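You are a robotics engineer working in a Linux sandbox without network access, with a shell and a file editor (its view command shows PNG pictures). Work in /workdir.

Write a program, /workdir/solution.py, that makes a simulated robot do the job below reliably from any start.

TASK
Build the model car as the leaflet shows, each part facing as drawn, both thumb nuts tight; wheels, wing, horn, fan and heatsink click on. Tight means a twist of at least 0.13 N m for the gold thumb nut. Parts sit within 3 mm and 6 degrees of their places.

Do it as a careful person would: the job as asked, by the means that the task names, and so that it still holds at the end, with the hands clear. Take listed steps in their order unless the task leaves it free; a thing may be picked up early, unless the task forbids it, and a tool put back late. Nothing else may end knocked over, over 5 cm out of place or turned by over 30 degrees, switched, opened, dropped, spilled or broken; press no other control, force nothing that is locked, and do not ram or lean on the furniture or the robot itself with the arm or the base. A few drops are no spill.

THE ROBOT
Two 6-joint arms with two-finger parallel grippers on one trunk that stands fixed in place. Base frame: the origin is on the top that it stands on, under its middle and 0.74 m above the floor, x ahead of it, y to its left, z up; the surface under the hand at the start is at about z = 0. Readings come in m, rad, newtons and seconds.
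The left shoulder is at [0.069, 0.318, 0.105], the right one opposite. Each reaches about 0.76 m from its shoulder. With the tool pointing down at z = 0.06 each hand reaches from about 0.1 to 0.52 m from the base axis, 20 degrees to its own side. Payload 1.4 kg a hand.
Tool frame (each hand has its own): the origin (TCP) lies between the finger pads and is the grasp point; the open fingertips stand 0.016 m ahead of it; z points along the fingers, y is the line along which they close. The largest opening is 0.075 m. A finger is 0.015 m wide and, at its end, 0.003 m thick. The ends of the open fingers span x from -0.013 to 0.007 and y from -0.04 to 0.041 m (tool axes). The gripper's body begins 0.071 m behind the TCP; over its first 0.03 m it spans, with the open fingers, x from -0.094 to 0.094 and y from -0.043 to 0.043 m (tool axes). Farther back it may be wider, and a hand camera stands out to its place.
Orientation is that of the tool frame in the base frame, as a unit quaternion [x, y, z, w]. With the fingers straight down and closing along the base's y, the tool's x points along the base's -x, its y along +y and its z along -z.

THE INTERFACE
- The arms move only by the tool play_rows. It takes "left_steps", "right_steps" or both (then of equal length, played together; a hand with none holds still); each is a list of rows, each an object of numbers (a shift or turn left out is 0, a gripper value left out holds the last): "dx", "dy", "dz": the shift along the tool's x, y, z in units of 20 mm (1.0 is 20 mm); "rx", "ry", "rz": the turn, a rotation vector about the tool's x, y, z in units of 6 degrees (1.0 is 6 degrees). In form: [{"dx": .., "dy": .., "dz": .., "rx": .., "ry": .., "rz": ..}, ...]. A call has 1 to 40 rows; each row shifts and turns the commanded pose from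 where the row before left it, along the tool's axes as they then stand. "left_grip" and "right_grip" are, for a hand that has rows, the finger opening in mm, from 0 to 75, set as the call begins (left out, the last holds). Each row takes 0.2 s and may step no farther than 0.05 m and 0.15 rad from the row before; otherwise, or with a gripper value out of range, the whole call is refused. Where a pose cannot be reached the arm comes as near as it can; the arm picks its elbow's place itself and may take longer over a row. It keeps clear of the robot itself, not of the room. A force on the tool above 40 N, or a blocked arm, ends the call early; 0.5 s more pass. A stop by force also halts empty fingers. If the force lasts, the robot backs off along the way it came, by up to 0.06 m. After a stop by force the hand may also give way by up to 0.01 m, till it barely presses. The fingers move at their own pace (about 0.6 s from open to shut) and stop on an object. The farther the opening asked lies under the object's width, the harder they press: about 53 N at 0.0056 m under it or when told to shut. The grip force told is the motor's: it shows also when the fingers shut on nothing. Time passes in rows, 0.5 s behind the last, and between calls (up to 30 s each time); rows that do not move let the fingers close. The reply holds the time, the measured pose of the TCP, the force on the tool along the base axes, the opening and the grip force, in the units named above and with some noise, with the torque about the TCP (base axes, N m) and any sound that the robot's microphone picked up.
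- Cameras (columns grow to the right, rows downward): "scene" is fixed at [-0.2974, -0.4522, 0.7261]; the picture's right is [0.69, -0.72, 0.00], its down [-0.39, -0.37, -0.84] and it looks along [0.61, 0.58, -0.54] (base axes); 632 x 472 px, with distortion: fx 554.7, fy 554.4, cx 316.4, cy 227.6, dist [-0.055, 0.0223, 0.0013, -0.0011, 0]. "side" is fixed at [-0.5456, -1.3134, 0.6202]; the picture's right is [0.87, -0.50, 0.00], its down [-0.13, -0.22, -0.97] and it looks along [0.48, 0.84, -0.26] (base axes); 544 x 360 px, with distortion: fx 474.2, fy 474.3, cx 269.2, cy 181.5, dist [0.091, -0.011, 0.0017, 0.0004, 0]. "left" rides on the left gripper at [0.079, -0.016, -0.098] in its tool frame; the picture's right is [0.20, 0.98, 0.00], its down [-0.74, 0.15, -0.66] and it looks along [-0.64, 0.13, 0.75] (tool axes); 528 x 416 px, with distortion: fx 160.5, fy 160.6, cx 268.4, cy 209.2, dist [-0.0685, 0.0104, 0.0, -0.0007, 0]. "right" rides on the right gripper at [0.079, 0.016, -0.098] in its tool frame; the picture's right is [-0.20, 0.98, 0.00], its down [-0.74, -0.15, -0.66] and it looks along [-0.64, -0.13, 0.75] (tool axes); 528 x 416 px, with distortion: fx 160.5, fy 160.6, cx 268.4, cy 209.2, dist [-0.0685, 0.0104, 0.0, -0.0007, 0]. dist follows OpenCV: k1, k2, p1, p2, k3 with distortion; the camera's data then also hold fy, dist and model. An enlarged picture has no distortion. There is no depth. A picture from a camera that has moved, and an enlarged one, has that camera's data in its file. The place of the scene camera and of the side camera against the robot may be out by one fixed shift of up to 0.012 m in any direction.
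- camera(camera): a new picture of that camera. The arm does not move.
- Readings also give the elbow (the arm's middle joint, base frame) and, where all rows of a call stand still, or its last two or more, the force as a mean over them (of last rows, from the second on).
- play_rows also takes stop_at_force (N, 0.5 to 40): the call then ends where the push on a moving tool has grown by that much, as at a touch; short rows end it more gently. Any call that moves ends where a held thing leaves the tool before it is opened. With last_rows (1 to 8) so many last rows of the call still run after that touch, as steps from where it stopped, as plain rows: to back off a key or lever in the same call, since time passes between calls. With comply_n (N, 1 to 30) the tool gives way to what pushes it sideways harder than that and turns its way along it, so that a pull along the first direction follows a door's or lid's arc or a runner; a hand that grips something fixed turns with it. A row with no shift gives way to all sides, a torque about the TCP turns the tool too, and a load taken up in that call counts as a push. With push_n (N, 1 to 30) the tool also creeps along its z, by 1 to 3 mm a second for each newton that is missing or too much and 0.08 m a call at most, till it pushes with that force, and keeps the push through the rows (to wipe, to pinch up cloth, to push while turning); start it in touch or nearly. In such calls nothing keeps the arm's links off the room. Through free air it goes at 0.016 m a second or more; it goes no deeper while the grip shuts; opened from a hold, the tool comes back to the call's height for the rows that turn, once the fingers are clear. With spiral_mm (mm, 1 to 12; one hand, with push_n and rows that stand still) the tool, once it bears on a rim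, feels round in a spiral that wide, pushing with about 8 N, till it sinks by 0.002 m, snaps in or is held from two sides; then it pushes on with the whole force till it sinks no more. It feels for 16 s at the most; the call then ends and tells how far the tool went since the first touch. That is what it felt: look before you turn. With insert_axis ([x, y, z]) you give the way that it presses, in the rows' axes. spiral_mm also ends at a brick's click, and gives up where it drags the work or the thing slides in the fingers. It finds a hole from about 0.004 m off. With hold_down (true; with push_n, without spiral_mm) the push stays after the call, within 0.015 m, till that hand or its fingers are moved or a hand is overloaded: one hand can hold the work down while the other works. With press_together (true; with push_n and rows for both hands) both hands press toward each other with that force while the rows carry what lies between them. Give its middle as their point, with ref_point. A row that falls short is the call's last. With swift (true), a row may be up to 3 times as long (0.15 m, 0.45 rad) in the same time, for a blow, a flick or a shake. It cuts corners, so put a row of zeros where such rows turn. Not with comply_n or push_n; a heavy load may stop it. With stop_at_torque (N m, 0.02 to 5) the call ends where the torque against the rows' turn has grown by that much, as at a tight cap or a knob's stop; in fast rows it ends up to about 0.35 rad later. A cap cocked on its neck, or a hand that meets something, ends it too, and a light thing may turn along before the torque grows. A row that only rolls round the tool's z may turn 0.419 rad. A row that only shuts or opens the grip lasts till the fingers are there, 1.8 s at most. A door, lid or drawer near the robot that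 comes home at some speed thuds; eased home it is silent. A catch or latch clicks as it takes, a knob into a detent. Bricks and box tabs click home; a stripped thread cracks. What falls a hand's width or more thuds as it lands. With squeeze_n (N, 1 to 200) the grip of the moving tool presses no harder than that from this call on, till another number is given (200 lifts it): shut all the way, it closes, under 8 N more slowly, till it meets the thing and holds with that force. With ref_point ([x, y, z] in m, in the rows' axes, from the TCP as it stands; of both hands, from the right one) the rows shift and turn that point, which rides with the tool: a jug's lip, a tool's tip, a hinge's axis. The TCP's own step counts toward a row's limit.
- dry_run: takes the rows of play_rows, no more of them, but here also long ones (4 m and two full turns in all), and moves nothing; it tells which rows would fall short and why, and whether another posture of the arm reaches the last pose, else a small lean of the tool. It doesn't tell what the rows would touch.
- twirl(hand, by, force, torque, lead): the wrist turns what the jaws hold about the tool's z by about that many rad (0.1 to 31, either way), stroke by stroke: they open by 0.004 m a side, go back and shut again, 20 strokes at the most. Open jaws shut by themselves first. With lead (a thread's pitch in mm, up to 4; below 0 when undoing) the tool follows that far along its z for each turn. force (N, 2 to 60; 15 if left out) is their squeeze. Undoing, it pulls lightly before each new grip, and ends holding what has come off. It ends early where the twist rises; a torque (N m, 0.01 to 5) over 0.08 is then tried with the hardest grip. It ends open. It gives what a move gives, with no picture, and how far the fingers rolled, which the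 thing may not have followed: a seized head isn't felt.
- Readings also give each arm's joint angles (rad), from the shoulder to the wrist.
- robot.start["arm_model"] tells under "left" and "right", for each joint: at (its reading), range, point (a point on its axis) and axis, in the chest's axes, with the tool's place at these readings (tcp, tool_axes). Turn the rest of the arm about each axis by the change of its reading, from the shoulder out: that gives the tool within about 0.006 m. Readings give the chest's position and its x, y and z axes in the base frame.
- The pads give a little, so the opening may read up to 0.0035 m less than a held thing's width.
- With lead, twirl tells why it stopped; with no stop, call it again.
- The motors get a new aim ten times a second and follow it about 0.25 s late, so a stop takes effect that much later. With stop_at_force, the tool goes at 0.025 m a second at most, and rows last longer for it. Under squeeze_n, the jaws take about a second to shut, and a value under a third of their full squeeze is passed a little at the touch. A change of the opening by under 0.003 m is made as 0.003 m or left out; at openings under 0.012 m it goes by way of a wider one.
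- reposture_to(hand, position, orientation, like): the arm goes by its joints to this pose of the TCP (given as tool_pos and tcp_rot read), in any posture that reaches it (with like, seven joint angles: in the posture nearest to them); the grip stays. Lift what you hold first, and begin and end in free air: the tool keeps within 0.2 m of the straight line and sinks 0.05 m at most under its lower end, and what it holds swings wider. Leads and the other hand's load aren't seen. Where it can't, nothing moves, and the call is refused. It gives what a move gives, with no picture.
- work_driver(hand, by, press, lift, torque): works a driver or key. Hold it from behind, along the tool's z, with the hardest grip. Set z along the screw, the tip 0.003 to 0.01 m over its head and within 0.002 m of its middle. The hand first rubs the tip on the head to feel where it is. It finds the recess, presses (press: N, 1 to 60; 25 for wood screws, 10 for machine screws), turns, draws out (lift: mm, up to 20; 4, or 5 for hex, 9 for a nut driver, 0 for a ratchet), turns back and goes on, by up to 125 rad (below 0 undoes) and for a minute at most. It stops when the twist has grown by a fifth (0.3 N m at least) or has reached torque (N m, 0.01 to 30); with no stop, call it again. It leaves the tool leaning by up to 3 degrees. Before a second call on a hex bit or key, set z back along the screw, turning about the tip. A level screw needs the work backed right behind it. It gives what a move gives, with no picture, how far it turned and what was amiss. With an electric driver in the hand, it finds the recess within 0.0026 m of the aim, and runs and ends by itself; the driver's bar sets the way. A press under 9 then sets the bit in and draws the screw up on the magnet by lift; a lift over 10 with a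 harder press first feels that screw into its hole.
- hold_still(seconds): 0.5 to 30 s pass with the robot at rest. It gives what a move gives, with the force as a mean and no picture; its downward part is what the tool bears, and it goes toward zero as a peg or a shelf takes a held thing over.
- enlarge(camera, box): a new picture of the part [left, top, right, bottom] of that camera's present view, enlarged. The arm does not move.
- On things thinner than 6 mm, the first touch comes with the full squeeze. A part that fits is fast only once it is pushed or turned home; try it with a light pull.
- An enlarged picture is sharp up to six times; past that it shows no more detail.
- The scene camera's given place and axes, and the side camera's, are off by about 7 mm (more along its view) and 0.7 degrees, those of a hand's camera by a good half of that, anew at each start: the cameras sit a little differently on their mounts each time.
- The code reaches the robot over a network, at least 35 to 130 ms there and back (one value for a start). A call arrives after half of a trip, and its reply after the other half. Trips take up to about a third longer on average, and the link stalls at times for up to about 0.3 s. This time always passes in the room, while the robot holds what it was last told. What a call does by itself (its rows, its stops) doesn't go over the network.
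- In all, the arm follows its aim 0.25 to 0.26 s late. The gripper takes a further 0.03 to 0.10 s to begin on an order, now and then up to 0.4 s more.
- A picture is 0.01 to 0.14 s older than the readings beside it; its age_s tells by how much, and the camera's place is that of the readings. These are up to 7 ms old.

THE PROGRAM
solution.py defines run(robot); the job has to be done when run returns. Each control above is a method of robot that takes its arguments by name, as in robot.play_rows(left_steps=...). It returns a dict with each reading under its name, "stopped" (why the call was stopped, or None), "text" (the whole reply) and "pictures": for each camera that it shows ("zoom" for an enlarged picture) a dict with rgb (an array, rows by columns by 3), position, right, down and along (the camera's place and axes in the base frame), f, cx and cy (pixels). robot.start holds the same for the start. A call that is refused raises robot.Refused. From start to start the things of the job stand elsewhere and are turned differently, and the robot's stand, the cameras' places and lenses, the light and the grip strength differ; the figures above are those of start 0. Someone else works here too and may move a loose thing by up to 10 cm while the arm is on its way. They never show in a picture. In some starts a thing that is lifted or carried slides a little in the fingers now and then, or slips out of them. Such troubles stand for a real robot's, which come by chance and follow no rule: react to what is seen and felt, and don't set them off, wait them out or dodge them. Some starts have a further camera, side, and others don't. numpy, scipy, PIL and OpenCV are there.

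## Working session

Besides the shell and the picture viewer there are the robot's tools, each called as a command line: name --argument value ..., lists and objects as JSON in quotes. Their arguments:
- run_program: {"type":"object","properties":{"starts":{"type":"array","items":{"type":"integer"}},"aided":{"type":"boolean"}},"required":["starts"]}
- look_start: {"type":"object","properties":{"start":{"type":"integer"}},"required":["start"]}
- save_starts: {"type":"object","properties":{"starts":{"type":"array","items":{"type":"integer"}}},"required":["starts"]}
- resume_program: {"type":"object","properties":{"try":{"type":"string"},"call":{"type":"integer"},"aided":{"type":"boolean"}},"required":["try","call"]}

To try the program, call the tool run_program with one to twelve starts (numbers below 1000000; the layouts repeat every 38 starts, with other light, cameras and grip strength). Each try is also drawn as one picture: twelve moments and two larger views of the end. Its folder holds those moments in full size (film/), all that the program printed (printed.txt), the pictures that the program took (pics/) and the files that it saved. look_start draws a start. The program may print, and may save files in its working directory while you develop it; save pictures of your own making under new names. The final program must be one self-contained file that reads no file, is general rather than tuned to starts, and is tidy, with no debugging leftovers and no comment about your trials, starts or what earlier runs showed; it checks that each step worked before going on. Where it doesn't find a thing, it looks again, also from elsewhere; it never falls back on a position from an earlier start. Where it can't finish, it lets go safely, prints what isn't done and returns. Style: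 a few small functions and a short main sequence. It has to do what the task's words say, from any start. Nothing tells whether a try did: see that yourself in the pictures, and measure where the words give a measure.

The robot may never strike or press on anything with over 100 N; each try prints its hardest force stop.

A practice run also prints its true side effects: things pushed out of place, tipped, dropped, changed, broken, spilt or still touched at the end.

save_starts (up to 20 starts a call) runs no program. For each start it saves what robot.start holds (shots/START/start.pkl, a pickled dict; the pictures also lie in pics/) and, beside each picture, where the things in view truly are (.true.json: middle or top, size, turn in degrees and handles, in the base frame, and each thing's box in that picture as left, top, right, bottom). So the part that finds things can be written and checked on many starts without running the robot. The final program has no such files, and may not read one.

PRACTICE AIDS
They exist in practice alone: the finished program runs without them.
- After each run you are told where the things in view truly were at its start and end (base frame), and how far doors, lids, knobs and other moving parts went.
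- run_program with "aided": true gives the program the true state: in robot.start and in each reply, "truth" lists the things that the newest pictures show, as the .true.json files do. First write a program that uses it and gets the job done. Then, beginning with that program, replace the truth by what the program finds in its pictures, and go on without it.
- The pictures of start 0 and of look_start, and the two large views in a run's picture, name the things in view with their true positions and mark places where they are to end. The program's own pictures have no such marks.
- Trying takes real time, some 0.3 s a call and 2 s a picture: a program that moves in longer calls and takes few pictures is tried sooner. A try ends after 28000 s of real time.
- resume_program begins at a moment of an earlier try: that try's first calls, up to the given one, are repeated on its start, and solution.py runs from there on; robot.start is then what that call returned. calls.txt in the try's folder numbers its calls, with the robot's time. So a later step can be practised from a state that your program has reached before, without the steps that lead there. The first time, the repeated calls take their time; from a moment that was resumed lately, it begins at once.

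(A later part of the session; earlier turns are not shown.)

```bash
cd /workdir; cat dev/src/00* 2>/dev/null; cat dev/src/10_geometry.py dev/src/20_kinematics.py
```

```text
import itertools

import cv2
import numpy as np
from scipy.spatial.transform import Rotation

cv2.setNumThreads(1)
inv, norm, rad = np.linalg.inv, np.linalg.norm, np.radians


class Trouble(Exception):
    """A step did not work out."""


# ---------------------------------------------------------------- geometry

def shift(x=0.0, y=0.0, z=0.0):
    pose = np.tile(np.eye(4), np.broadcast(x, y, z).shape + (1, 1))
    pose[..., 0, 3], pose[..., 1, 3], pose[..., 2, 3] = x, y, z
    return pose


def turn(axis, angle):
    i, j = (("xyz".index(axis) + k) % 3 for k in (1, 2))
    pose = np.tile(np.eye(4), np.shape(angle) + (1, 1))
    pose[..., i, i] = pose[..., j, j] = np.cos(angle)
    pose[..., j, i], pose[..., i, j] = np.sin(angle), -np.sin(angle)
    return pose


def motion(step):
    """The pose of a shift and a rotation vector."""
    step = np.asarray(step, float)
    pose = shift(step[..., 0], step[..., 1], step[..., 2])
    pose[..., :3, :3] = Rotation.from_rotvec(step[..., 3:]).as_matrix()
    return pose


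def step_of(pose):
    return np.concatenate([pose[..., :3, 3], Rotation.from_matrix(pose[..., :3, :3]).as_rotvec()], -1)


def gap(a, b):
    """Distance (mm) and angle (degrees) between two poses."""
    step = step_of(inv(a) @ b)
    return norm(step[..., :3], axis=-1), np.degrees(norm(step[..., 3:], axis=-1))


def carry(pose, points):
    return np.asarray(points) @ pose[..., :3, :3].swapaxes(-1, -2) + pose[..., None, :3, 3]


def unit(v):
    return v / (norm(v, axis=-1, keepdims=True) + 1e-9)


def spread(*sigmas):
    """Covariance of a pose from three shifts (mm) and three turns (degrees)."""
    return np.diag(np.r_[sigmas[:3], rad(sigmas[3:])] ** 2)


def adjoint(pose):
    """Takes a small motion from a frame's own axes to those in which its pose is given."""
    rot, out = pose[:3, :3], np.zeros((6, 6))
    out[:3, :3] = out[3:, 3:] = rot
    out[:3, 3:] = np.cross(pose[:3, 3], rot.T).T
    return out


# ---------------------------------------------------------------- shapes

class Solid:
    """A convex body between two polygons; a round one shows no edges along its side."""

    def __init__(self, foot, top, paint, round_=False):
        self.corners, self.paint, self.round = np.r_[foot, top], paint, round_
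        n, i = len(foot), np.arange(len(foot))
        j, middle = (i + 1) % n, self.corners.mean(0)
        caps = [np.cross(ring[1] - ring[0], ring[2] - ring[1]) for ring in (foot, top)]
        normals = unit(np.r_[np.cross(foot[j] - foot, top - foot), caps])
        anchors = np.r_[foot, foot[:1], top[:1]]
        self.normals = normals * np.sign(((anchors - middle) * normals).sum(1))[:, None]
        self.levels = (self.normals * anchors).sum(1)
        self.ends = self.corners[np.c_[np.r_[i, i + n, i], np.r_[j, j + n, i + n]]]
        self.sides = np.c_[np.r_[i, i, i], np.r_[0 * i + n, 0 * i + n + 1, (i - 1) % n]]
        self.smooth = np.repeat([False, False, round_], n)

    def at(self, pose):
        return Solid(*np.split(carry(pose, self.corners), 2), self.paint, self.round)


def prism(outline, z0, z1, paint, top=None, round_=False):
    rings = [np.c_[ring, np.full(len(ring), z)] for ring, z in ((outline, z0), (outline if top is None else top, z1))]
    return [Solid(*rings, paint, round_)]


def along_x(outline, x0, x1, paint):
    return [Solid(*(np.c_[np.full(len(outline), x), outline] for x in (x0, x1)), paint)]


def oblong(x, y, length, width):
    return np.array([(-1, -1), (1, -1), (1, 1), (-1, 1)]) * (length / 2, width / 2) + (x, y)


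def box(x, y, length, width, z0, z1, paint):
    return prism(oblong(x, y, length, width), z0, z1, paint)


def rod(x, y, radius, z0, z1, paint, top_radius=None):
    angles = np.linspace(0, 2 * np.pi, 32 if radius > 9.5 else 16, endpoint=False)
    ring = np.c_[np.cos(angles), np.sin(angles)] * 2 / (1 + np.cos(angles[1] / 2))
    return prism(ring * radius + (x, y), z0, z1, paint, ring * (top_radius or radius) + (x, y), True)


def hole(x, y, radius, z, paint="any"):
    return rod(x, y, radius, z - 0.1, z + 0.1, paint)


def rim(x, y, length, width, profile, paint):
    """Four walls round a seat of that size; the profile gives (distance from the seat, height)."""
    rings = np.array([np.c_[oblong(x, y, length + 2 * out, width + 2 * out), np.full(4, z)] for out, z in profile])
    return [Solid(rings[:, k - 1], rings[:, k], paint) for k in range(4)]


def moved(pose, solids):
    return [solid.at(pose) for solid in solids]


def across(y, z, solids):
    """Lays upright solids along x."""
    return moved(shift(0, y, z) @ turn("y", np.pi / 2), solids)


def mirrored(solids):
    return solids + moved(np.diag([-1, 1, 1, 1]), solids)


class Body:
    """Solids that move as one."""

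    def __init__(self, solids):
        self.solids, self.corners = solids, np.concatenate([solid.corners for solid in solids])
        self.lows, self.highs = (np.array([end(solid.corners, 0) for solid in solids]) for end in (np.min, np.max))
        self.low, self.high = self.lows.min(0), self.highs.max(0)
        self.middle, self.radius = (self.low + self.high) / 2, norm(self.high - self.low) / 2

    def skin(self, spacing):
        """Points along all edges, about that far apart."""
        ends = np.concatenate([solid.ends for solid in self.solids])
        points = np.concatenate([np.linspace(a, b, 2 + int(norm(b - a) / spacing)) for a, b in ends])
        points = points[np.argsort(-norm(points - self.middle, axis=1), kind="stable")]
        return points[np.unique(np.round(points / spacing), axis=0, return_index=True)[1]]


def cast(scene, eye, rays):
    """First hit of each ray in a scene of (body, pose): how far along it, the paint and the normal."""
    reach, paints = np.full(len(rays), np.inf), np.full(len(rays), "any", "U8")
    normals, lengths = np.zeros((len(rays), 3)), norm(rays, axis=1)
    for body, pose in scene:
        start, ways = (eye - pose[:3, 3]) @ pose[:3, :3], rays @ pose[:3, :3]
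        middles, sizes = (body.lows + body.highs) / 2 - start, ((body.highs - body.lows) ** 2).sum(1) / 4
        passing = np.maximum(middles @ ways.T / lengths, 0) ** 2 >= ((middles ** 2).sum(1) - sizes)[:, None]
        for k in np.flatnonzero(passing.any(1)):
            solid, near = body.solids[k], np.flatnonzero(passing[k])
            slope = ways[near] @ solid.normals.T
            cuts = (solid.levels - solid.normals @ start) / np.where(slope == 0, 1e-12, slope)
            entries = np.where(slope < 0, cuts, -np.inf)
            entry = entries.max(1)
            hit = (entry > 0) & (entry < np.minimum(np.where(slope < 0, np.inf, cuts).min(1), reach[near]))
            reach[near[hit]], paints[near[hit]] = entry[hit], solid.paint
            normals[near[hit]] = solid.normals[entries[hit].argmax(1)] @ pose[:3, :3].T
    return reach, paints, normals


def clearance(scene, centres, radii, enough=20.0):
    """How far each ball stays from everything in a scene, up to what is enough."""
    points, radii = centres.reshape(-1, 3), np.broadcast_to(radii, centres.shape[:-1]).ravel()
    room = np.full(len(points), enough)
    for body, pose in scene:
        local = (points - pose[:3, 3]) @ pose[:3, :3]
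        near = np.flatnonzero(outside(local, body.low, body.high) < room + radii)
        local = local[near]
        for solid, low, high in zip(body.solids, body.lows, body.highs) if len(near) else ():
            bound = outside(local, low, high) - radii[near]
            close = np.flatnonzero(bound < room[near])
            if len(close):
                beyond = (local[close] @ solid.normals.T - solid.levels).max(1) - radii[near[close]]
                room[near[close]] = np.minimum(room[near[close]], np.where(beyond < -radii[near[close]], beyond, np.maximum(beyond, bound[close])))
    return room.reshape(centres.shape[:-1])


def outside(points, low, high):
    excess = points - np.clip(points, low, high)
    return np.sqrt(np.einsum("ij,ij->i", excess, excess))


# ---------------------------------------------------------------- the arm's links

SHOULDER, UPPER, FORE, CRANK, WRIST = 20.0, 264.0, 252.24, 0.2402, 74.0
TOOL = shift(44.0, 0, 166.3)
LOWEST = np.array([-2.0, -1.536, 0.035, -1.536, -1.536, -2.059])
HIGHEST = np.array([2.0, 2.059, 3.054, 1.536, 1.536, 2.059])


def links(q):
    """Frames of the upper arm, the forearm, the wrist and the tool, from the arm's foot."""
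    q = np.moveaxis(np.asarray(q), -1, 0)
    upper = turn("z", q[0]) @ shift(SHOULDER) @ turn("y", q[1])
    fore = upper @ shift(z=UPPER) @ turn("y", q[2] - CRANK)
    wrist = fore @ shift(z=FORE) @ turn("y", q[3] + CRANK) @ shift(z=WRIST)
    return upper, fore, wrist, wrist @ turn("x", q[4]) @ turn("z", q[5]) @ TOOL


def solve(tool):
    """Joint angles for tool poses given from the arm's foot; NaN where they are too far away."""
    centre = (tool @ inv(TOOL))[..., :3, 3]
    swing = np.arctan2(centre[..., 1], centre[..., 0])
    rot = turn("z", -swing) @ tool
    pitch = np.arctan2(rot[..., 0, 2], rot[..., 2, 2]) % (2 * np.pi)
    out = norm(centre[..., :2], axis=-1) - SHOULDER - WRIST * np.sin(pitch)
    up = centre[..., 2] - WRIST * np.cos(pitch)
    cosine = (out ** 2 + up ** 2 - UPPER ** 2 - FORE ** 2) / (2 * UPPER * FORE)
    bend = np.arccos(np.where(np.abs(cosine) < 1, cosine, np.nan))
    lean = np.arctan2(out, up) - np.arctan2(FORE * np.sin(bend), UPPER + FORE * np.cos(bend))
    return np.stack([swing, lean, bend + CRANK, pitch - lean - bend - CRANK, -np.arcsin(np.clip(rot[..., 1, 2], -1, 1)),
                     np.arctan2(rot[..., 1, 0], rot[..., 1, 1])], -1)
```

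```bash
cd /workdir; cat dev/src/30_models.py
```

```text
# ---------------------------------------------------------------- the kit and the bench
# The world frame lies on the bench under the middle of the chassis: x away from the robot, y to the car's front.

PAINTS = dict(any=(np.nan,) * 3, skip=(np.nan,) * 3, table=(170, 170, 170), deck=(62, 62, 66), black=(45, 45, 48),
              rim=(135, 137, 145), blue=(25, 90, 165), steel=(np.nan,) * 3, wood=(160, 120, 70), white=(185, 182, 172),
              red=(165, 35, 42), yellow=(205, 165, 40), green=(50, 130, 70), orange=(205, 100, 48), gold=(165, 125, 45),
              purple=(110, 45, 150), lime=(160, 185, 45), foam=(70, 70, 76))
DECK, FRONT, REAR, AXLE = 33.0, 112.0, -155.0, 54.0
HERE = np.eye(4)


def chassis():
    half = [(40, -198), (57.5, -92), (57.5, 91.5), (42, 182)]
    solids = prism(np.r_[half, np.array(half[::-1]) * (-1, 1)], DECK - 2.5, DECK, "deck")
    for bay in (-28, -7, 47, 95), (31, -42, 35, 41), (31, 14, 27, 37), (31, 68, 21, 41), (2, -126, 41, 31):
        solids += rim(*bay, np.add([(0, 0), (0, 4.3), (3.1, 7), (3.1, 0)], (0, DECK)), "rim")
    for y in 52, -66:
        solids += rod(-28, y, 4.8, DECK, DECK + 23.8, "blue") + rod(-28, y, 2.5, DECK + 23.8, DECK + 38.6, "steel")
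    solids += rod(46, -82, 5.7, DECK, DECK + 16.1, "black") + hole(46, -82, 2.75, DECK + 16.1)
    solids += mirrored(rod(30, 160, 6.9, DECK, DECK + 14, "black") + hole(30, 160, 3.75, DECK + 14))
    solids += mirrored(rod(25, -188, 5.3, DECK, DECK + 62.6, "black") + rod(25, -188, 2.9, DECK + 62.6, DECK + 70.7, "black"))
    for y in FRONT, REAR:
        solids += mirrored(box(50, y, 6, 15, DECK, DECK + 28, "blue") + across(
            y, AXLE, rod(0, 0, 5.85, 53, 64, "blue") + rod(0, 0, 7.25, 64, 69.7, "steel") + rod(0, 0, 3, 69.7, 85, "steel")))
    solids += across(REAR, AXLE, rod(0, 0, 21.5, -39, -33, "white") + rod(0, 0, 3.4, -47, 47, "steel"))
    solids += box(0, FRONT, 94, 11.5, DECK + 10, DECK + 13.4, "black") + box(0, -0.5, 131.3, 174.5, 0, DECK - 3.5, "wood")
    return solids + mirrored(box(62, 70, 8, 30, DECK - 3.5, DECK + 3, "skip") + box(62, -70, 8, 30, DECK - 3.5, DECK + 3, "skip"))


def racks():
    solids = box(85, 310, 60, 150, 0, 4, "wood") + box(90, -326, 150, 135, 0, 4, "wood") + box(-145, 0, 28, 120, 0, 2, "wood")
    solids += [solid for y in (260, 310, 360) for solid in rod(85, y, 8, 4, 20.5, "wood")]
    return solids + box(-145, 35, 27, 8, 2, 10, "white") + box(-145, -35, 27, 8, 2, 10, "white")


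def surroundings():
    """Room that the hands keep out of: the leaflet, the walls, the corner with the mug, and the neighbouring job."""
    leaflet = along_x([(-210, 0), (205, 0), (205, 1), (-210, 1)], 156, 353, "skip")[0].corners
    ridge = leaflet + (0, 0, 267) + np.where(leaflet[:, :1] < 200, (131, 0, 0), 0)
    return ([Solid(leaflet[[0, 1, 5, 4]], ridge[[0, 1, 5, 4]], "skip")] + box(403, 0, 100, 2400, 0, 900, "skip")
            + box(0, 560, 1400, 100, 0, 900, "skip") + rod(265, 420, 42, 0, 102, "skip") + box(265, 365, 40, 45, 10, 92, "skip")
            + rod(292, -422, 36, 0, 205, "skip") + box(-20, -600, 200, 160, 0, 12, "skip")
            + box(-10, -850, 230, 380, 0, 90, "skip") + box(240, -850, 240, 440, 0, 330, "skip"))


TABLE, CHASSIS = Body(box(-50, -300, 820, 1640, -30, -0.01, "table")), Body(chassis())
RACKS, ROOM = Body(racks()), Body(surroundings())


class Part:
    """A part of the kit. Its own frame lies in its underside; it goes home along that frame's -z.

    seat: its pose on the car. folds: in how many turns about z it looks the same. grips: (point, closing axis, width).
    entry: how far from its seat it first meets the car. push: the force that takes it home.
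    tints: the colours that give it away. slot: its pose in a rack, if it has one."""

    def __init__(self, name, solids, seat, folds, grips, entry, push, tints, slot=None):
        self.name, self.body, self.seat, self.entry, self.push = name, Body(solids), seat, entry, push
        self.tints, self.slot, self.folds = tints.split(), slot, turn("z", np.arange(folds) * 2 * np.pi / folds)
        self.pose, self.fitted, self.skin = None, False, self.body.skin(9)
        grasps = []
        for (point, axis, width), flip, pitch, depth in itertools.product(grips, (0, np.pi), rad(np.arange(0, 360, 12)), (6, 10, 13)):
            frame = dict(x=turn("z", np.pi / 2), y=HERE, z=turn("x", np.pi / 2))[axis] @ turn("y", pitch) @ turn("z", flip)
            if flip == 0 or folds % 2 or any(point[:2]):
                grasps.append((shift(*point) @ frame @ shift(3 - 0.4 * depth, 0, -depth), width, depth))
        self.grasps, self.widths, self.depths = (np.array(column) for column in zip(*grasps))

    @property
    def middle(self):
        return carry(self.pose, [self.body.middle])[0]


def heatsink():
    def arch(y):
        return np.sqrt(19.6 ** 2 - y ** 2) - 11.4

    fins = [solid for y in np.arange(-3.5, 4) * 3.66 for solid in box(0, y, 30, 1.6, arch(y) - 1, 17, "blue")]
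    ys = np.linspace(-14.8, 14.8, 5)
    return fins + [solid for a, b in zip(ys, ys[1:]) for solid in along_x(
        [(a, arch(a) - 1.5), (b, arch(b) - 1.5), (b, arch(b)), (a, arch(a))], -15, 15, "blue")]


def kit():
    """The parts in the leaflet's order."""
    servo = box(0, 0, 20, 40, 0, 8.5, "black") + box(0, 0, 20, 40, 8.5, 20, "red") + box(0, 0, 20, 40, 20, 28, "black")
    servo += rod(0, 10, 3, 28, 34, "gold")
    controller = box(0, 0, 34, 40, 0, 20, "green") + rim(0, 0, 29, 29, [(0, 20), (0, 22), (2.4, 24), (2.4, 20)], "green")
    motor = box(0, 0, 40, 30, 0, 14, "black") + across(0, 26, rod(0, 0, 18, -25, 25, "steel") + rod(0, 0, 16, 25, 27.5, "black")
                                                       + rod(0, 0, 1.5, -34, -25, "steel") + rod(0, 0, 8, -41, -34, "gold"))
    battery = box(0, 0, 46, 94, 0, 24, "orange") + box(0, 0, 37, 86.5, 24, 24.1, "black")
    corner = np.array([(14, 12), (12, 14), (-12, 14), (-14, 12)])
    fan = prism(np.r_[corner, -corner], 0, 12, "black") + hole(0, 0, 12.35, 12)
    horn = rod(0, 0, 8, 0, 11, "purple") + hole(0, 0, 3.4, 11)
    horn += prism(np.array([(-24, -2.4), (-6, -4.4), (-6, 4.4), (-24, 2.4)]), 7.8, 11, "purple")
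    side = np.array([(62, -18.5), (62, 6), (41, 17.3), (21, 23.3)])
    bumper = prism(np.r_[side, [(0, 25.2)], side[::-1] * (-1, 1)], 0, 15, "foam") + mirrored(hole(30, 0, 7.5, 15))
    end = 8.5 * np.c_[np.cos(np.linspace(0, np.pi, 7)), np.sin(np.linspace(0, np.pi, 7))] + (0, 60.5)
    strap = prism(np.r_[end, -end], 0, 4, "red") + hole(0, 59, 2.9, 4) + hole(0, -59, 2.9, 4)
    nut = rod(0, 0, 6.5, 0, 4.7, "gold") + rod(0, 0, 11, 4.7, 14, "gold") + hole(0, 0, 3, 14)
    wing = box(0, 0, 140, 44, 0, 3, "lime") + along_x([(-22, 3), (-19.5, 3), (-22.5, 16), (-25, 16)], -70, 70, "lime")
    wing += mirrored(along_x([(-26, 0), (23, 0), (23, 9), (-4, 22), (-26, 22)], 70, 72.5, "lime") + hole(25, 0, 3.2, 3))
    aerial = rod(0, 0, 2.2, 0, 105.5, "orange") + rod(0, 0, 3, 105.5, 112, "black")
    post = rod(0, 0, 3.45, 0, 70, "blue") + rod(0, 0, 6.45, 47, 49.7, "blue")
    wheel = rod(0, 0, 28.3, 0, 25, "black") + hole(0, 0, 22.6, 0, "white") + hole(0, 0, 22.6, 25, "white")
    parts = [
        Part("servo", servo, shift(31, 68, DECK), 1, [((0, 0, 19), "x", 20), ((0, 0, 19), "y", 40)], 7, 5, "dark red"),
        Part("receiver", box(0, 0, 26, 36, 0, 17, "yellow"), shift(31, 14, DECK), 2,
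             [((0, 0, 12.5), "x", 26), ((0, 0, 12.5), "y", 36)], 7, 5, "yellow"),
        Part("speed controller", controller, shift(31, -42, DECK), 2, [((0, 0, 15), "x", 34), ((0, 0, 15), "y", 40)], 7, 5, "green"),
        Part("motor", motor, shift(2, -126, DECK), 1, [((0, 0, 26), "y", 36), ((0, 0, 32), "x", 52.5)], 7, 5, "yellow dark"),
        Part("battery", battery, shift(-28, -7, DECK), 2, [((0, y, 15), "x", 46) for y in (0, 14, 30)], 7, 5, "orange"),
        Part("fan", fan, shift(31, -42, DECK + 20), 4, [((0, 0, 8.5), "x", 28)], 4, 15, "dark orange"),
        Part("horn", horn, shift(31, 78, DECK + 28), 1, [((0, 0, 6), "y", 16)], 6, 15, "purple"),
        Part("heatsink", heatsink(), shift(2, -126, DECK + 37.3), 2, [((0, 0, 11), "x", 30), ((0, 0, 10), "y", 27.2)], 7, 15, "blue"),
        Part("bumper", bumper, shift(0, 160, DECK), 1, [((0, 0, 8), "y", 43.7)], 14, 5, "dark"),
        Part("strap", strap, shift(-28, -7, DECK + 24), 2, [((0, 0, 3), "x", 17)], 15, 3, "red", shift(-145, 0, 10))]
    parts += [Part("thumb nut", nut, shift(-28, y, DECK + 28), 24, [((0, 0, 9.5), "y", 22)], 11, 5, "yellow") for y in (52, -66)]
    parts += [Part("wing", wing, shift(0, -188, DECK + 62.6), 1, [((0, -0.5, 4), "y", 45)], 8, 15, "lime"),
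              Part("aerial", aerial, shift(46, -82, DECK + 2), 24, [((0, 0, z), "y", 4.4) for z in (50, 70, 90)], 15, 5, "orange",
                   shift(85, 260, 5))]
    parts += [Part("body post", post, shift(x, 160, DECK + 2), 24, [((0, 0, z), "y", 6.9) for z in (35, 60)], 13, 5, "blue",
                   shift(85, y, 5)) for x, y in ((30, 310), (-30, 360))]
    for out, x in (-1, 50), (1, 130):
        facing = turn("y", out * np.pi / 2)
        parts += [Part("wheel", wheel, shift(out * 69.7, y, AXLE) @ facing, 24, [((0, 0, 12.5), "y", 58)], 16, 20, "dark",
                       shift(x - out * 12.5, slot, 34) @ facing) for y, slot in ((FRONT, -291), (REAR, -360))]
    return parts
```

```bash
cd /workdir; cat dev/src/40_vision.py dev/src/45_dev.py
```

```text
# ---------------------------------------------------------------- pictures

class Picture:
    """One picture with its lens and the camera's pose in the world."""

    def __init__(self, data, pose):
        self.pose, self.lens = pose, np.array(data.get("dist", np.zeros(5)), float)
        self.focal = np.array([data["f"], data.get("fy", data["f"])])
        self.centre = np.array([data["cx"], data["cy"]]) - 0.5
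        self.rgb, self.size, self.blurred = data["rgb"], np.array(data["rgb"].shape[1::-1]), (None, None)

    def pixels(self, points):
        local = (points - self.pose[:3, 3]) @ self.pose[:3, :3]
        flat = local[..., :2] / np.maximum(local[..., 2:], 1)
        if self.lens.any():
            (k1, k2, p1, p2, _), r2 = self.lens, (flat ** 2).sum(-1, keepdims=True)
            flat = flat * (1 + k1 * r2 + k2 * r2 ** 2 + 2 * (flat @ [p2, p1])[..., None]) + r2 * [p2, p1]
        return np.clip(flat * self.focal + self.centre, -1e4, 1e4)

    def rays(self, pixels):
        matrix = np.r_[np.c_[np.diag(self.focal), self.centre], [[0, 0, 1]]]
        flat = cv2.undistortPointsIter(np.reshape(pixels, (-1, 1, 2)).astype(float), matrix, self.lens, None, None,
                                       (cv2.TERM_CRITERIA_COUNT, 20, 0))[:, 0]
        return np.c_[flat, np.ones(len(flat))] @ self.pose[:3, :3].T

    def on_level(self, pixels, height):
        rays = self.rays(pixels)
        return self.pose[:3, 3] + rays * (height - self.pose[2, 3]) / np.minimum(rays[:, 2:], -1e-3)

    def inside(self, pixels, border=2):
        return ((pixels > border) & (pixels < self.size - 1 - border)).all(-1)

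    def tones(self, blur=0.6):
        if self.blurred[0] != blur:
            self.blurred = blur, np.log(cv2.GaussianBlur(self.rgb.astype(np.float32), (0, 0), blur) + 15)
        return self.blurred[1]


def sample(image, pixels):
    pixels = pixels.astype(np.float32)
    return cv2.remap(image, pixels[..., 0], pixels[..., 1], cv2.INTER_LINEAR, borderMode=cv2.BORDER_REPLICATE)


def edge_points(body, eye, spacing):
    """Points and tangents, in the body's frame, along the edges that face the eye."""
    ends = []
    for solid in body.solids:
        facing = (solid.normals @ eye > solid.levels)[solid.sides]
        ends.append(solid.ends[np.where(solid.smooth, facing[:, 0] != facing[:, 1], facing.any(1))])
    ends = np.concatenate(ends)
    spans = ends[:, 1] - ends[:, 0]
    marks = np.r_[0, np.cumsum(norm(spans, axis=1) / norm(ends.mean(1) - eye, axis=1))]
    places = np.arange(spacing / 2, marks[-1], spacing)
    k = np.searchsorted(marks, places) - 1
    return ends[k, 0] + spans[k] * ((places - marks[k]) / np.diff(marks)[k])[:, None], unit(spans[k])


class Outline:
    """The edges that a thing at some pose should show in a picture, and the change of colour across each."""

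    def __init__(self, picture, body, pose, others=(), spacing=4.0):
        eye = picture.pose[:3, 3]
        local, tangents = edge_points(body, carry(inv(pose), [eye])[0], spacing / picture.focal[0])
        keep = picture.inside(picture.pixels(carry(pose, local)), 4)
        local, tangents = local[keep], tangents[keep] @ pose[:3, :3].T
        rays = carry(pose, local) - eye
        aside = unit(np.cross(rays, tangents)) * norm(rays, axis=1)[:, None] / picture.focal[0]
        scene = [(body, pose), *others]
        reach, paints, normals = (np.split(part, 3) for part in cast(scene, eye, np.r_[rays, rays + aside, rays - aside]))
        change = contrast(paints[1], paints[2])
        alike = ((normals[1] * normals[2]).sum(1) > 0.8) & (paints[1] == paints[2])
        keep = (reach[0] > 1 - 0.4 / norm(rays, axis=1)) & ~alike
        keep &= (np.minimum(reach[1], reach[2]) > 1 - 12 / norm(rays, axis=1)) & (paints[1] != "skip") & (paints[2] != "skip")
        self.picture, self.local, self.change = picture, local[keep], change[keep]
        points = carry(pose, self.local)
        self.pixels = picture.pixels(points)
        along = unit(picture.pixels(points + 0.1 * tangents[keep]) - self.pixels)[:, ::-1] * (1, -1)
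        self.normals = along * np.sign(((picture.pixels(points + aside[keep]) - self.pixels) * along).sum(1))[:, None]

    def offsets(self, pose):
        """How far each edge lies from its first place, across itself, with the thing at that pose."""
        return ((self.picture.pixels(carry(pose, self.local)) - self.pixels) * self.normals).sum(-1)

    def evidence(self, pitch, half):
        """How much the picture looks like each edge, at steps of so many pixels across it."""
        places = np.arange(-half - 1, half + 2) * pitch
        lines = self.pixels[:, None] + self.normals[:, None] * places[:, None]
        tones, side = self.picture.tones(0.6 * pitch), self.normals[:, None, ::-1] * (pitch, -pitch)
        tones = sum(sample(tones, lines + k * side) for k in (-1, 0, 1)) / 3
        return places[1:-1], self.strength(tones[:, 2:] - tones[:, :-2]) * self.picture.inside(lines[:, 1:-1], 1)

    def strength(self, slope):
        expected = np.maximum(np.einsum("nsc,nc->ns", slope, self.change), 0)
        return np.where(self.change.any(1)[:, None], expected, 0.6 * norm(slope, axis=2))


def clearness(strength):
    return strength ** 2 / (strength ** 2 + 0.15 ** 2)


def contrast(paints, other_paints):
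    """The direction in which the colour changes between paints; zero where it can't be told."""
    names, index = np.unique(np.r_[paints, other_paints], return_inverse=True)
    first, second = np.split(np.log(np.array([PAINTS[name] for name in names], float).reshape(-1, 3) + 15)[index], 2)
    light = (first - second).mean(1, keepdims=True)
    change = np.nan_to_num(first - second - np.clip(light, -0.5, 0.5))
    return unit(change) * (norm(change, axis=1, keepdims=True) > 0.2)


def peaks(places, strength):
    """Places and weights of the clear maxima along each line."""
    before, here, after = strength[:, :-2], strength[:, 1:-1], strength[:, 2:]
    top = (here > before) & (here >= after)
    nudge = np.where(top, (after - before) / (2 * (2 * here - before - after) + 1e-9), 0)
    return places[1:-1] + nudge * (places[1] - places[0]), top * clearness(here)


def fit(picture, body, pose, prior, others=(), pitches=(2, 1), spacing=4.0):
    """Moves a thing till its edges match the picture. Gives its pose, what the picture tells about each
    small motion in its own frame, and the share of edges that were found."""
    guess, trust, told, share = pose, inv(prior), np.zeros((6, 6)), 0.0
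    probes = np.diag([0.1] * 3 + [0.001] * 3)
    for pitch in pitches:
        outline = Outline(picture, body, pose, others, spacing * max(1, pitch / 2))
        if len(outline.local) < 12:
            return guess, np.zeros((6, 6)), 0.0
        places, weights = peaks(*outline.evidence(pitch, 9))
        slopes = (outline.offsets(pose @ motion(probes)) / probes.diagonal()[:, None]).T
        noise = max(1, len(slopes) / 25) * (0.5 * pitch) ** 2
        for width in pitch * np.array([4, 3, 3, 2, 2, 1.5, 1.5, 1, 1, 0.8, 0.8]):
            misses = places - outline.offsets(pose)[:, None]
            votes = weights * np.exp(-0.5 * (misses / width) ** 2)
            votes /= votes.sum(1, keepdims=True) + 0.15
            told = slopes.T @ (slopes * votes.sum(1, keepdims=True)) / noise
            pull = slopes.T @ (votes * misses).sum(1) / noise - trust @ step_of(inv(guess) @ pose)
            pose = pose @ motion(np.linalg.solve(told + trust, pull))
        share = (weights * (np.abs(misses) < 1.2 * pitch)).max(1).mean()
    return pose, told, share


def search(picture, body, poses, radius, others=()):
    """Slides a thing level, by up to that radius, from each of these poses to where its edges match best."""
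    eye, middle = picture.pose[:3, 3], body.middle
    scale = picture.focal[0] / ((carry(poses[0], [middle])[0] - eye) @ picture.pose[:3, 2])
    pitch = max(1.0, scale * max(radius / 12, np.median(body.high - body.low) / 25))
    tones = cv2.resize(picture.tones(0.7 * pitch), None, fx=1 / pitch, fy=1 / pitch, interpolation=cv2.INTER_AREA)
    slopes = np.pad(np.gradient(2 * tones, axis=(1, 0)), ((0, 0), (16, 16), (16, 16), (0, 0)))
    half = min(14, int(radius * scale / pitch) + 1)
    steps = np.array(list(itertools.product(range(-half, half + 1), repeat=2)))
    found = []
    for pose in poses:
        outline = Outline(picture, body, pose, others, 2.5 * pitch)
        if len(outline.local) >= 12:
            u, v = ((outline.pixels[:, None] + 0.5) // pitch + steps + 16).astype(int).transpose(2, 0, 1)
            slope = slopes[0, v, u] * outline.normals[:, :1, None] + slopes[1, v, u] * outline.normals[:, 1:, None]
            scores = clearness(outline.strength(slope)).mean(0)
            point = carry(pose, [middle])
            there = picture.on_level(picture.pixels(point) + pitch * steps[scores.argmax()], point[0, 2])
            found.append((scores.max(), shift(*(there - point)[0]) @ pose))
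    return sorted(found, key=lambda entry: -entry[0])


import time, os, pickle  #DEV
np.set_printoptions(precision=2, suppress=True, linewidth=220)  #DEV
DEG, DEVS = np.array([1, 1, 1, 57.296, 57.296, 57.296]), dict(n=0, t=0, calls=0, file=None, save=True)  #DEV
def log(*a):  #DEV
    if DEVS["file"] is None: DEVS["file"] = open("log.txt", "w") if "runs" in os.getcwd() else __import__("sys").stdout  #DEV
    print(f"[{DEVS['calls']} t{DEVS['t']:.0f} c{time.process_time():.0f}]", *[round(float(x), 2) if isinstance(x, (float, np.floating)) else x for x in a], file=DEVS["file"], flush=True)  #DEV
def show(tag, picture, body=None, pose=None, others=(), more=()):  #DEV
    if not DEVS["save"]: return  #DEV
    im = (255 * (picture.rgb[..., ::-1] / 255.) ** .75).astype(np.uint8).copy()  #DEV
    for (b, p, ot), col in zip(([(body, pose, others)] if body else []) + list(more), [(0, 255, 0), (255, 0, 255), (0, 255, 255)] * 9):  #DEV
        o = Outline(picture, b, p, ot, 4)  #DEV
        for u in o.pixels: im[int(round(u[1])), int(round(u[0]))] = col  #DEV
    DEVS["n"] += 1; name = f"v{DEVS['n']:03d}_{tag}".replace(" ", "_"); cv2.putText(im, name, (3, 12), 0, .42, (0, 255, 255), 1); cv2.imwrite(name + ".jpg", im, [1, 92])  #DEV
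    pickle.dump(dict(png=cv2.imencode(".png", picture.rgb)[1], pose=picture.pose, lens=picture.lens, focal=picture.focal, centre=picture.centre, at=pose), open(name + ".pkl", "wb"))  #DEV
def note_reply(arm, options):  #DEV
    r = arm.reply; DEVS["t"] = r["time_s"]  #DEV
    odd = [l for l in r["text"].split("\n") if l and not l.startswith(("left_", "right_", "time_s", "chest", "left joints", "right joints"))]  #DEV
    if odd or r["stopped"]: log("  NOTE", arm.name, r["stopped"], odd, "F", r[arm.name + "_contact_force"])  #DEV
def note_settle(arm, goal):  #DEV
    if DEVS.get("settle"): log("    settle", (arm.tool - goal)[:3, 3], gap(arm.tool, goal)[1])  #DEV
```

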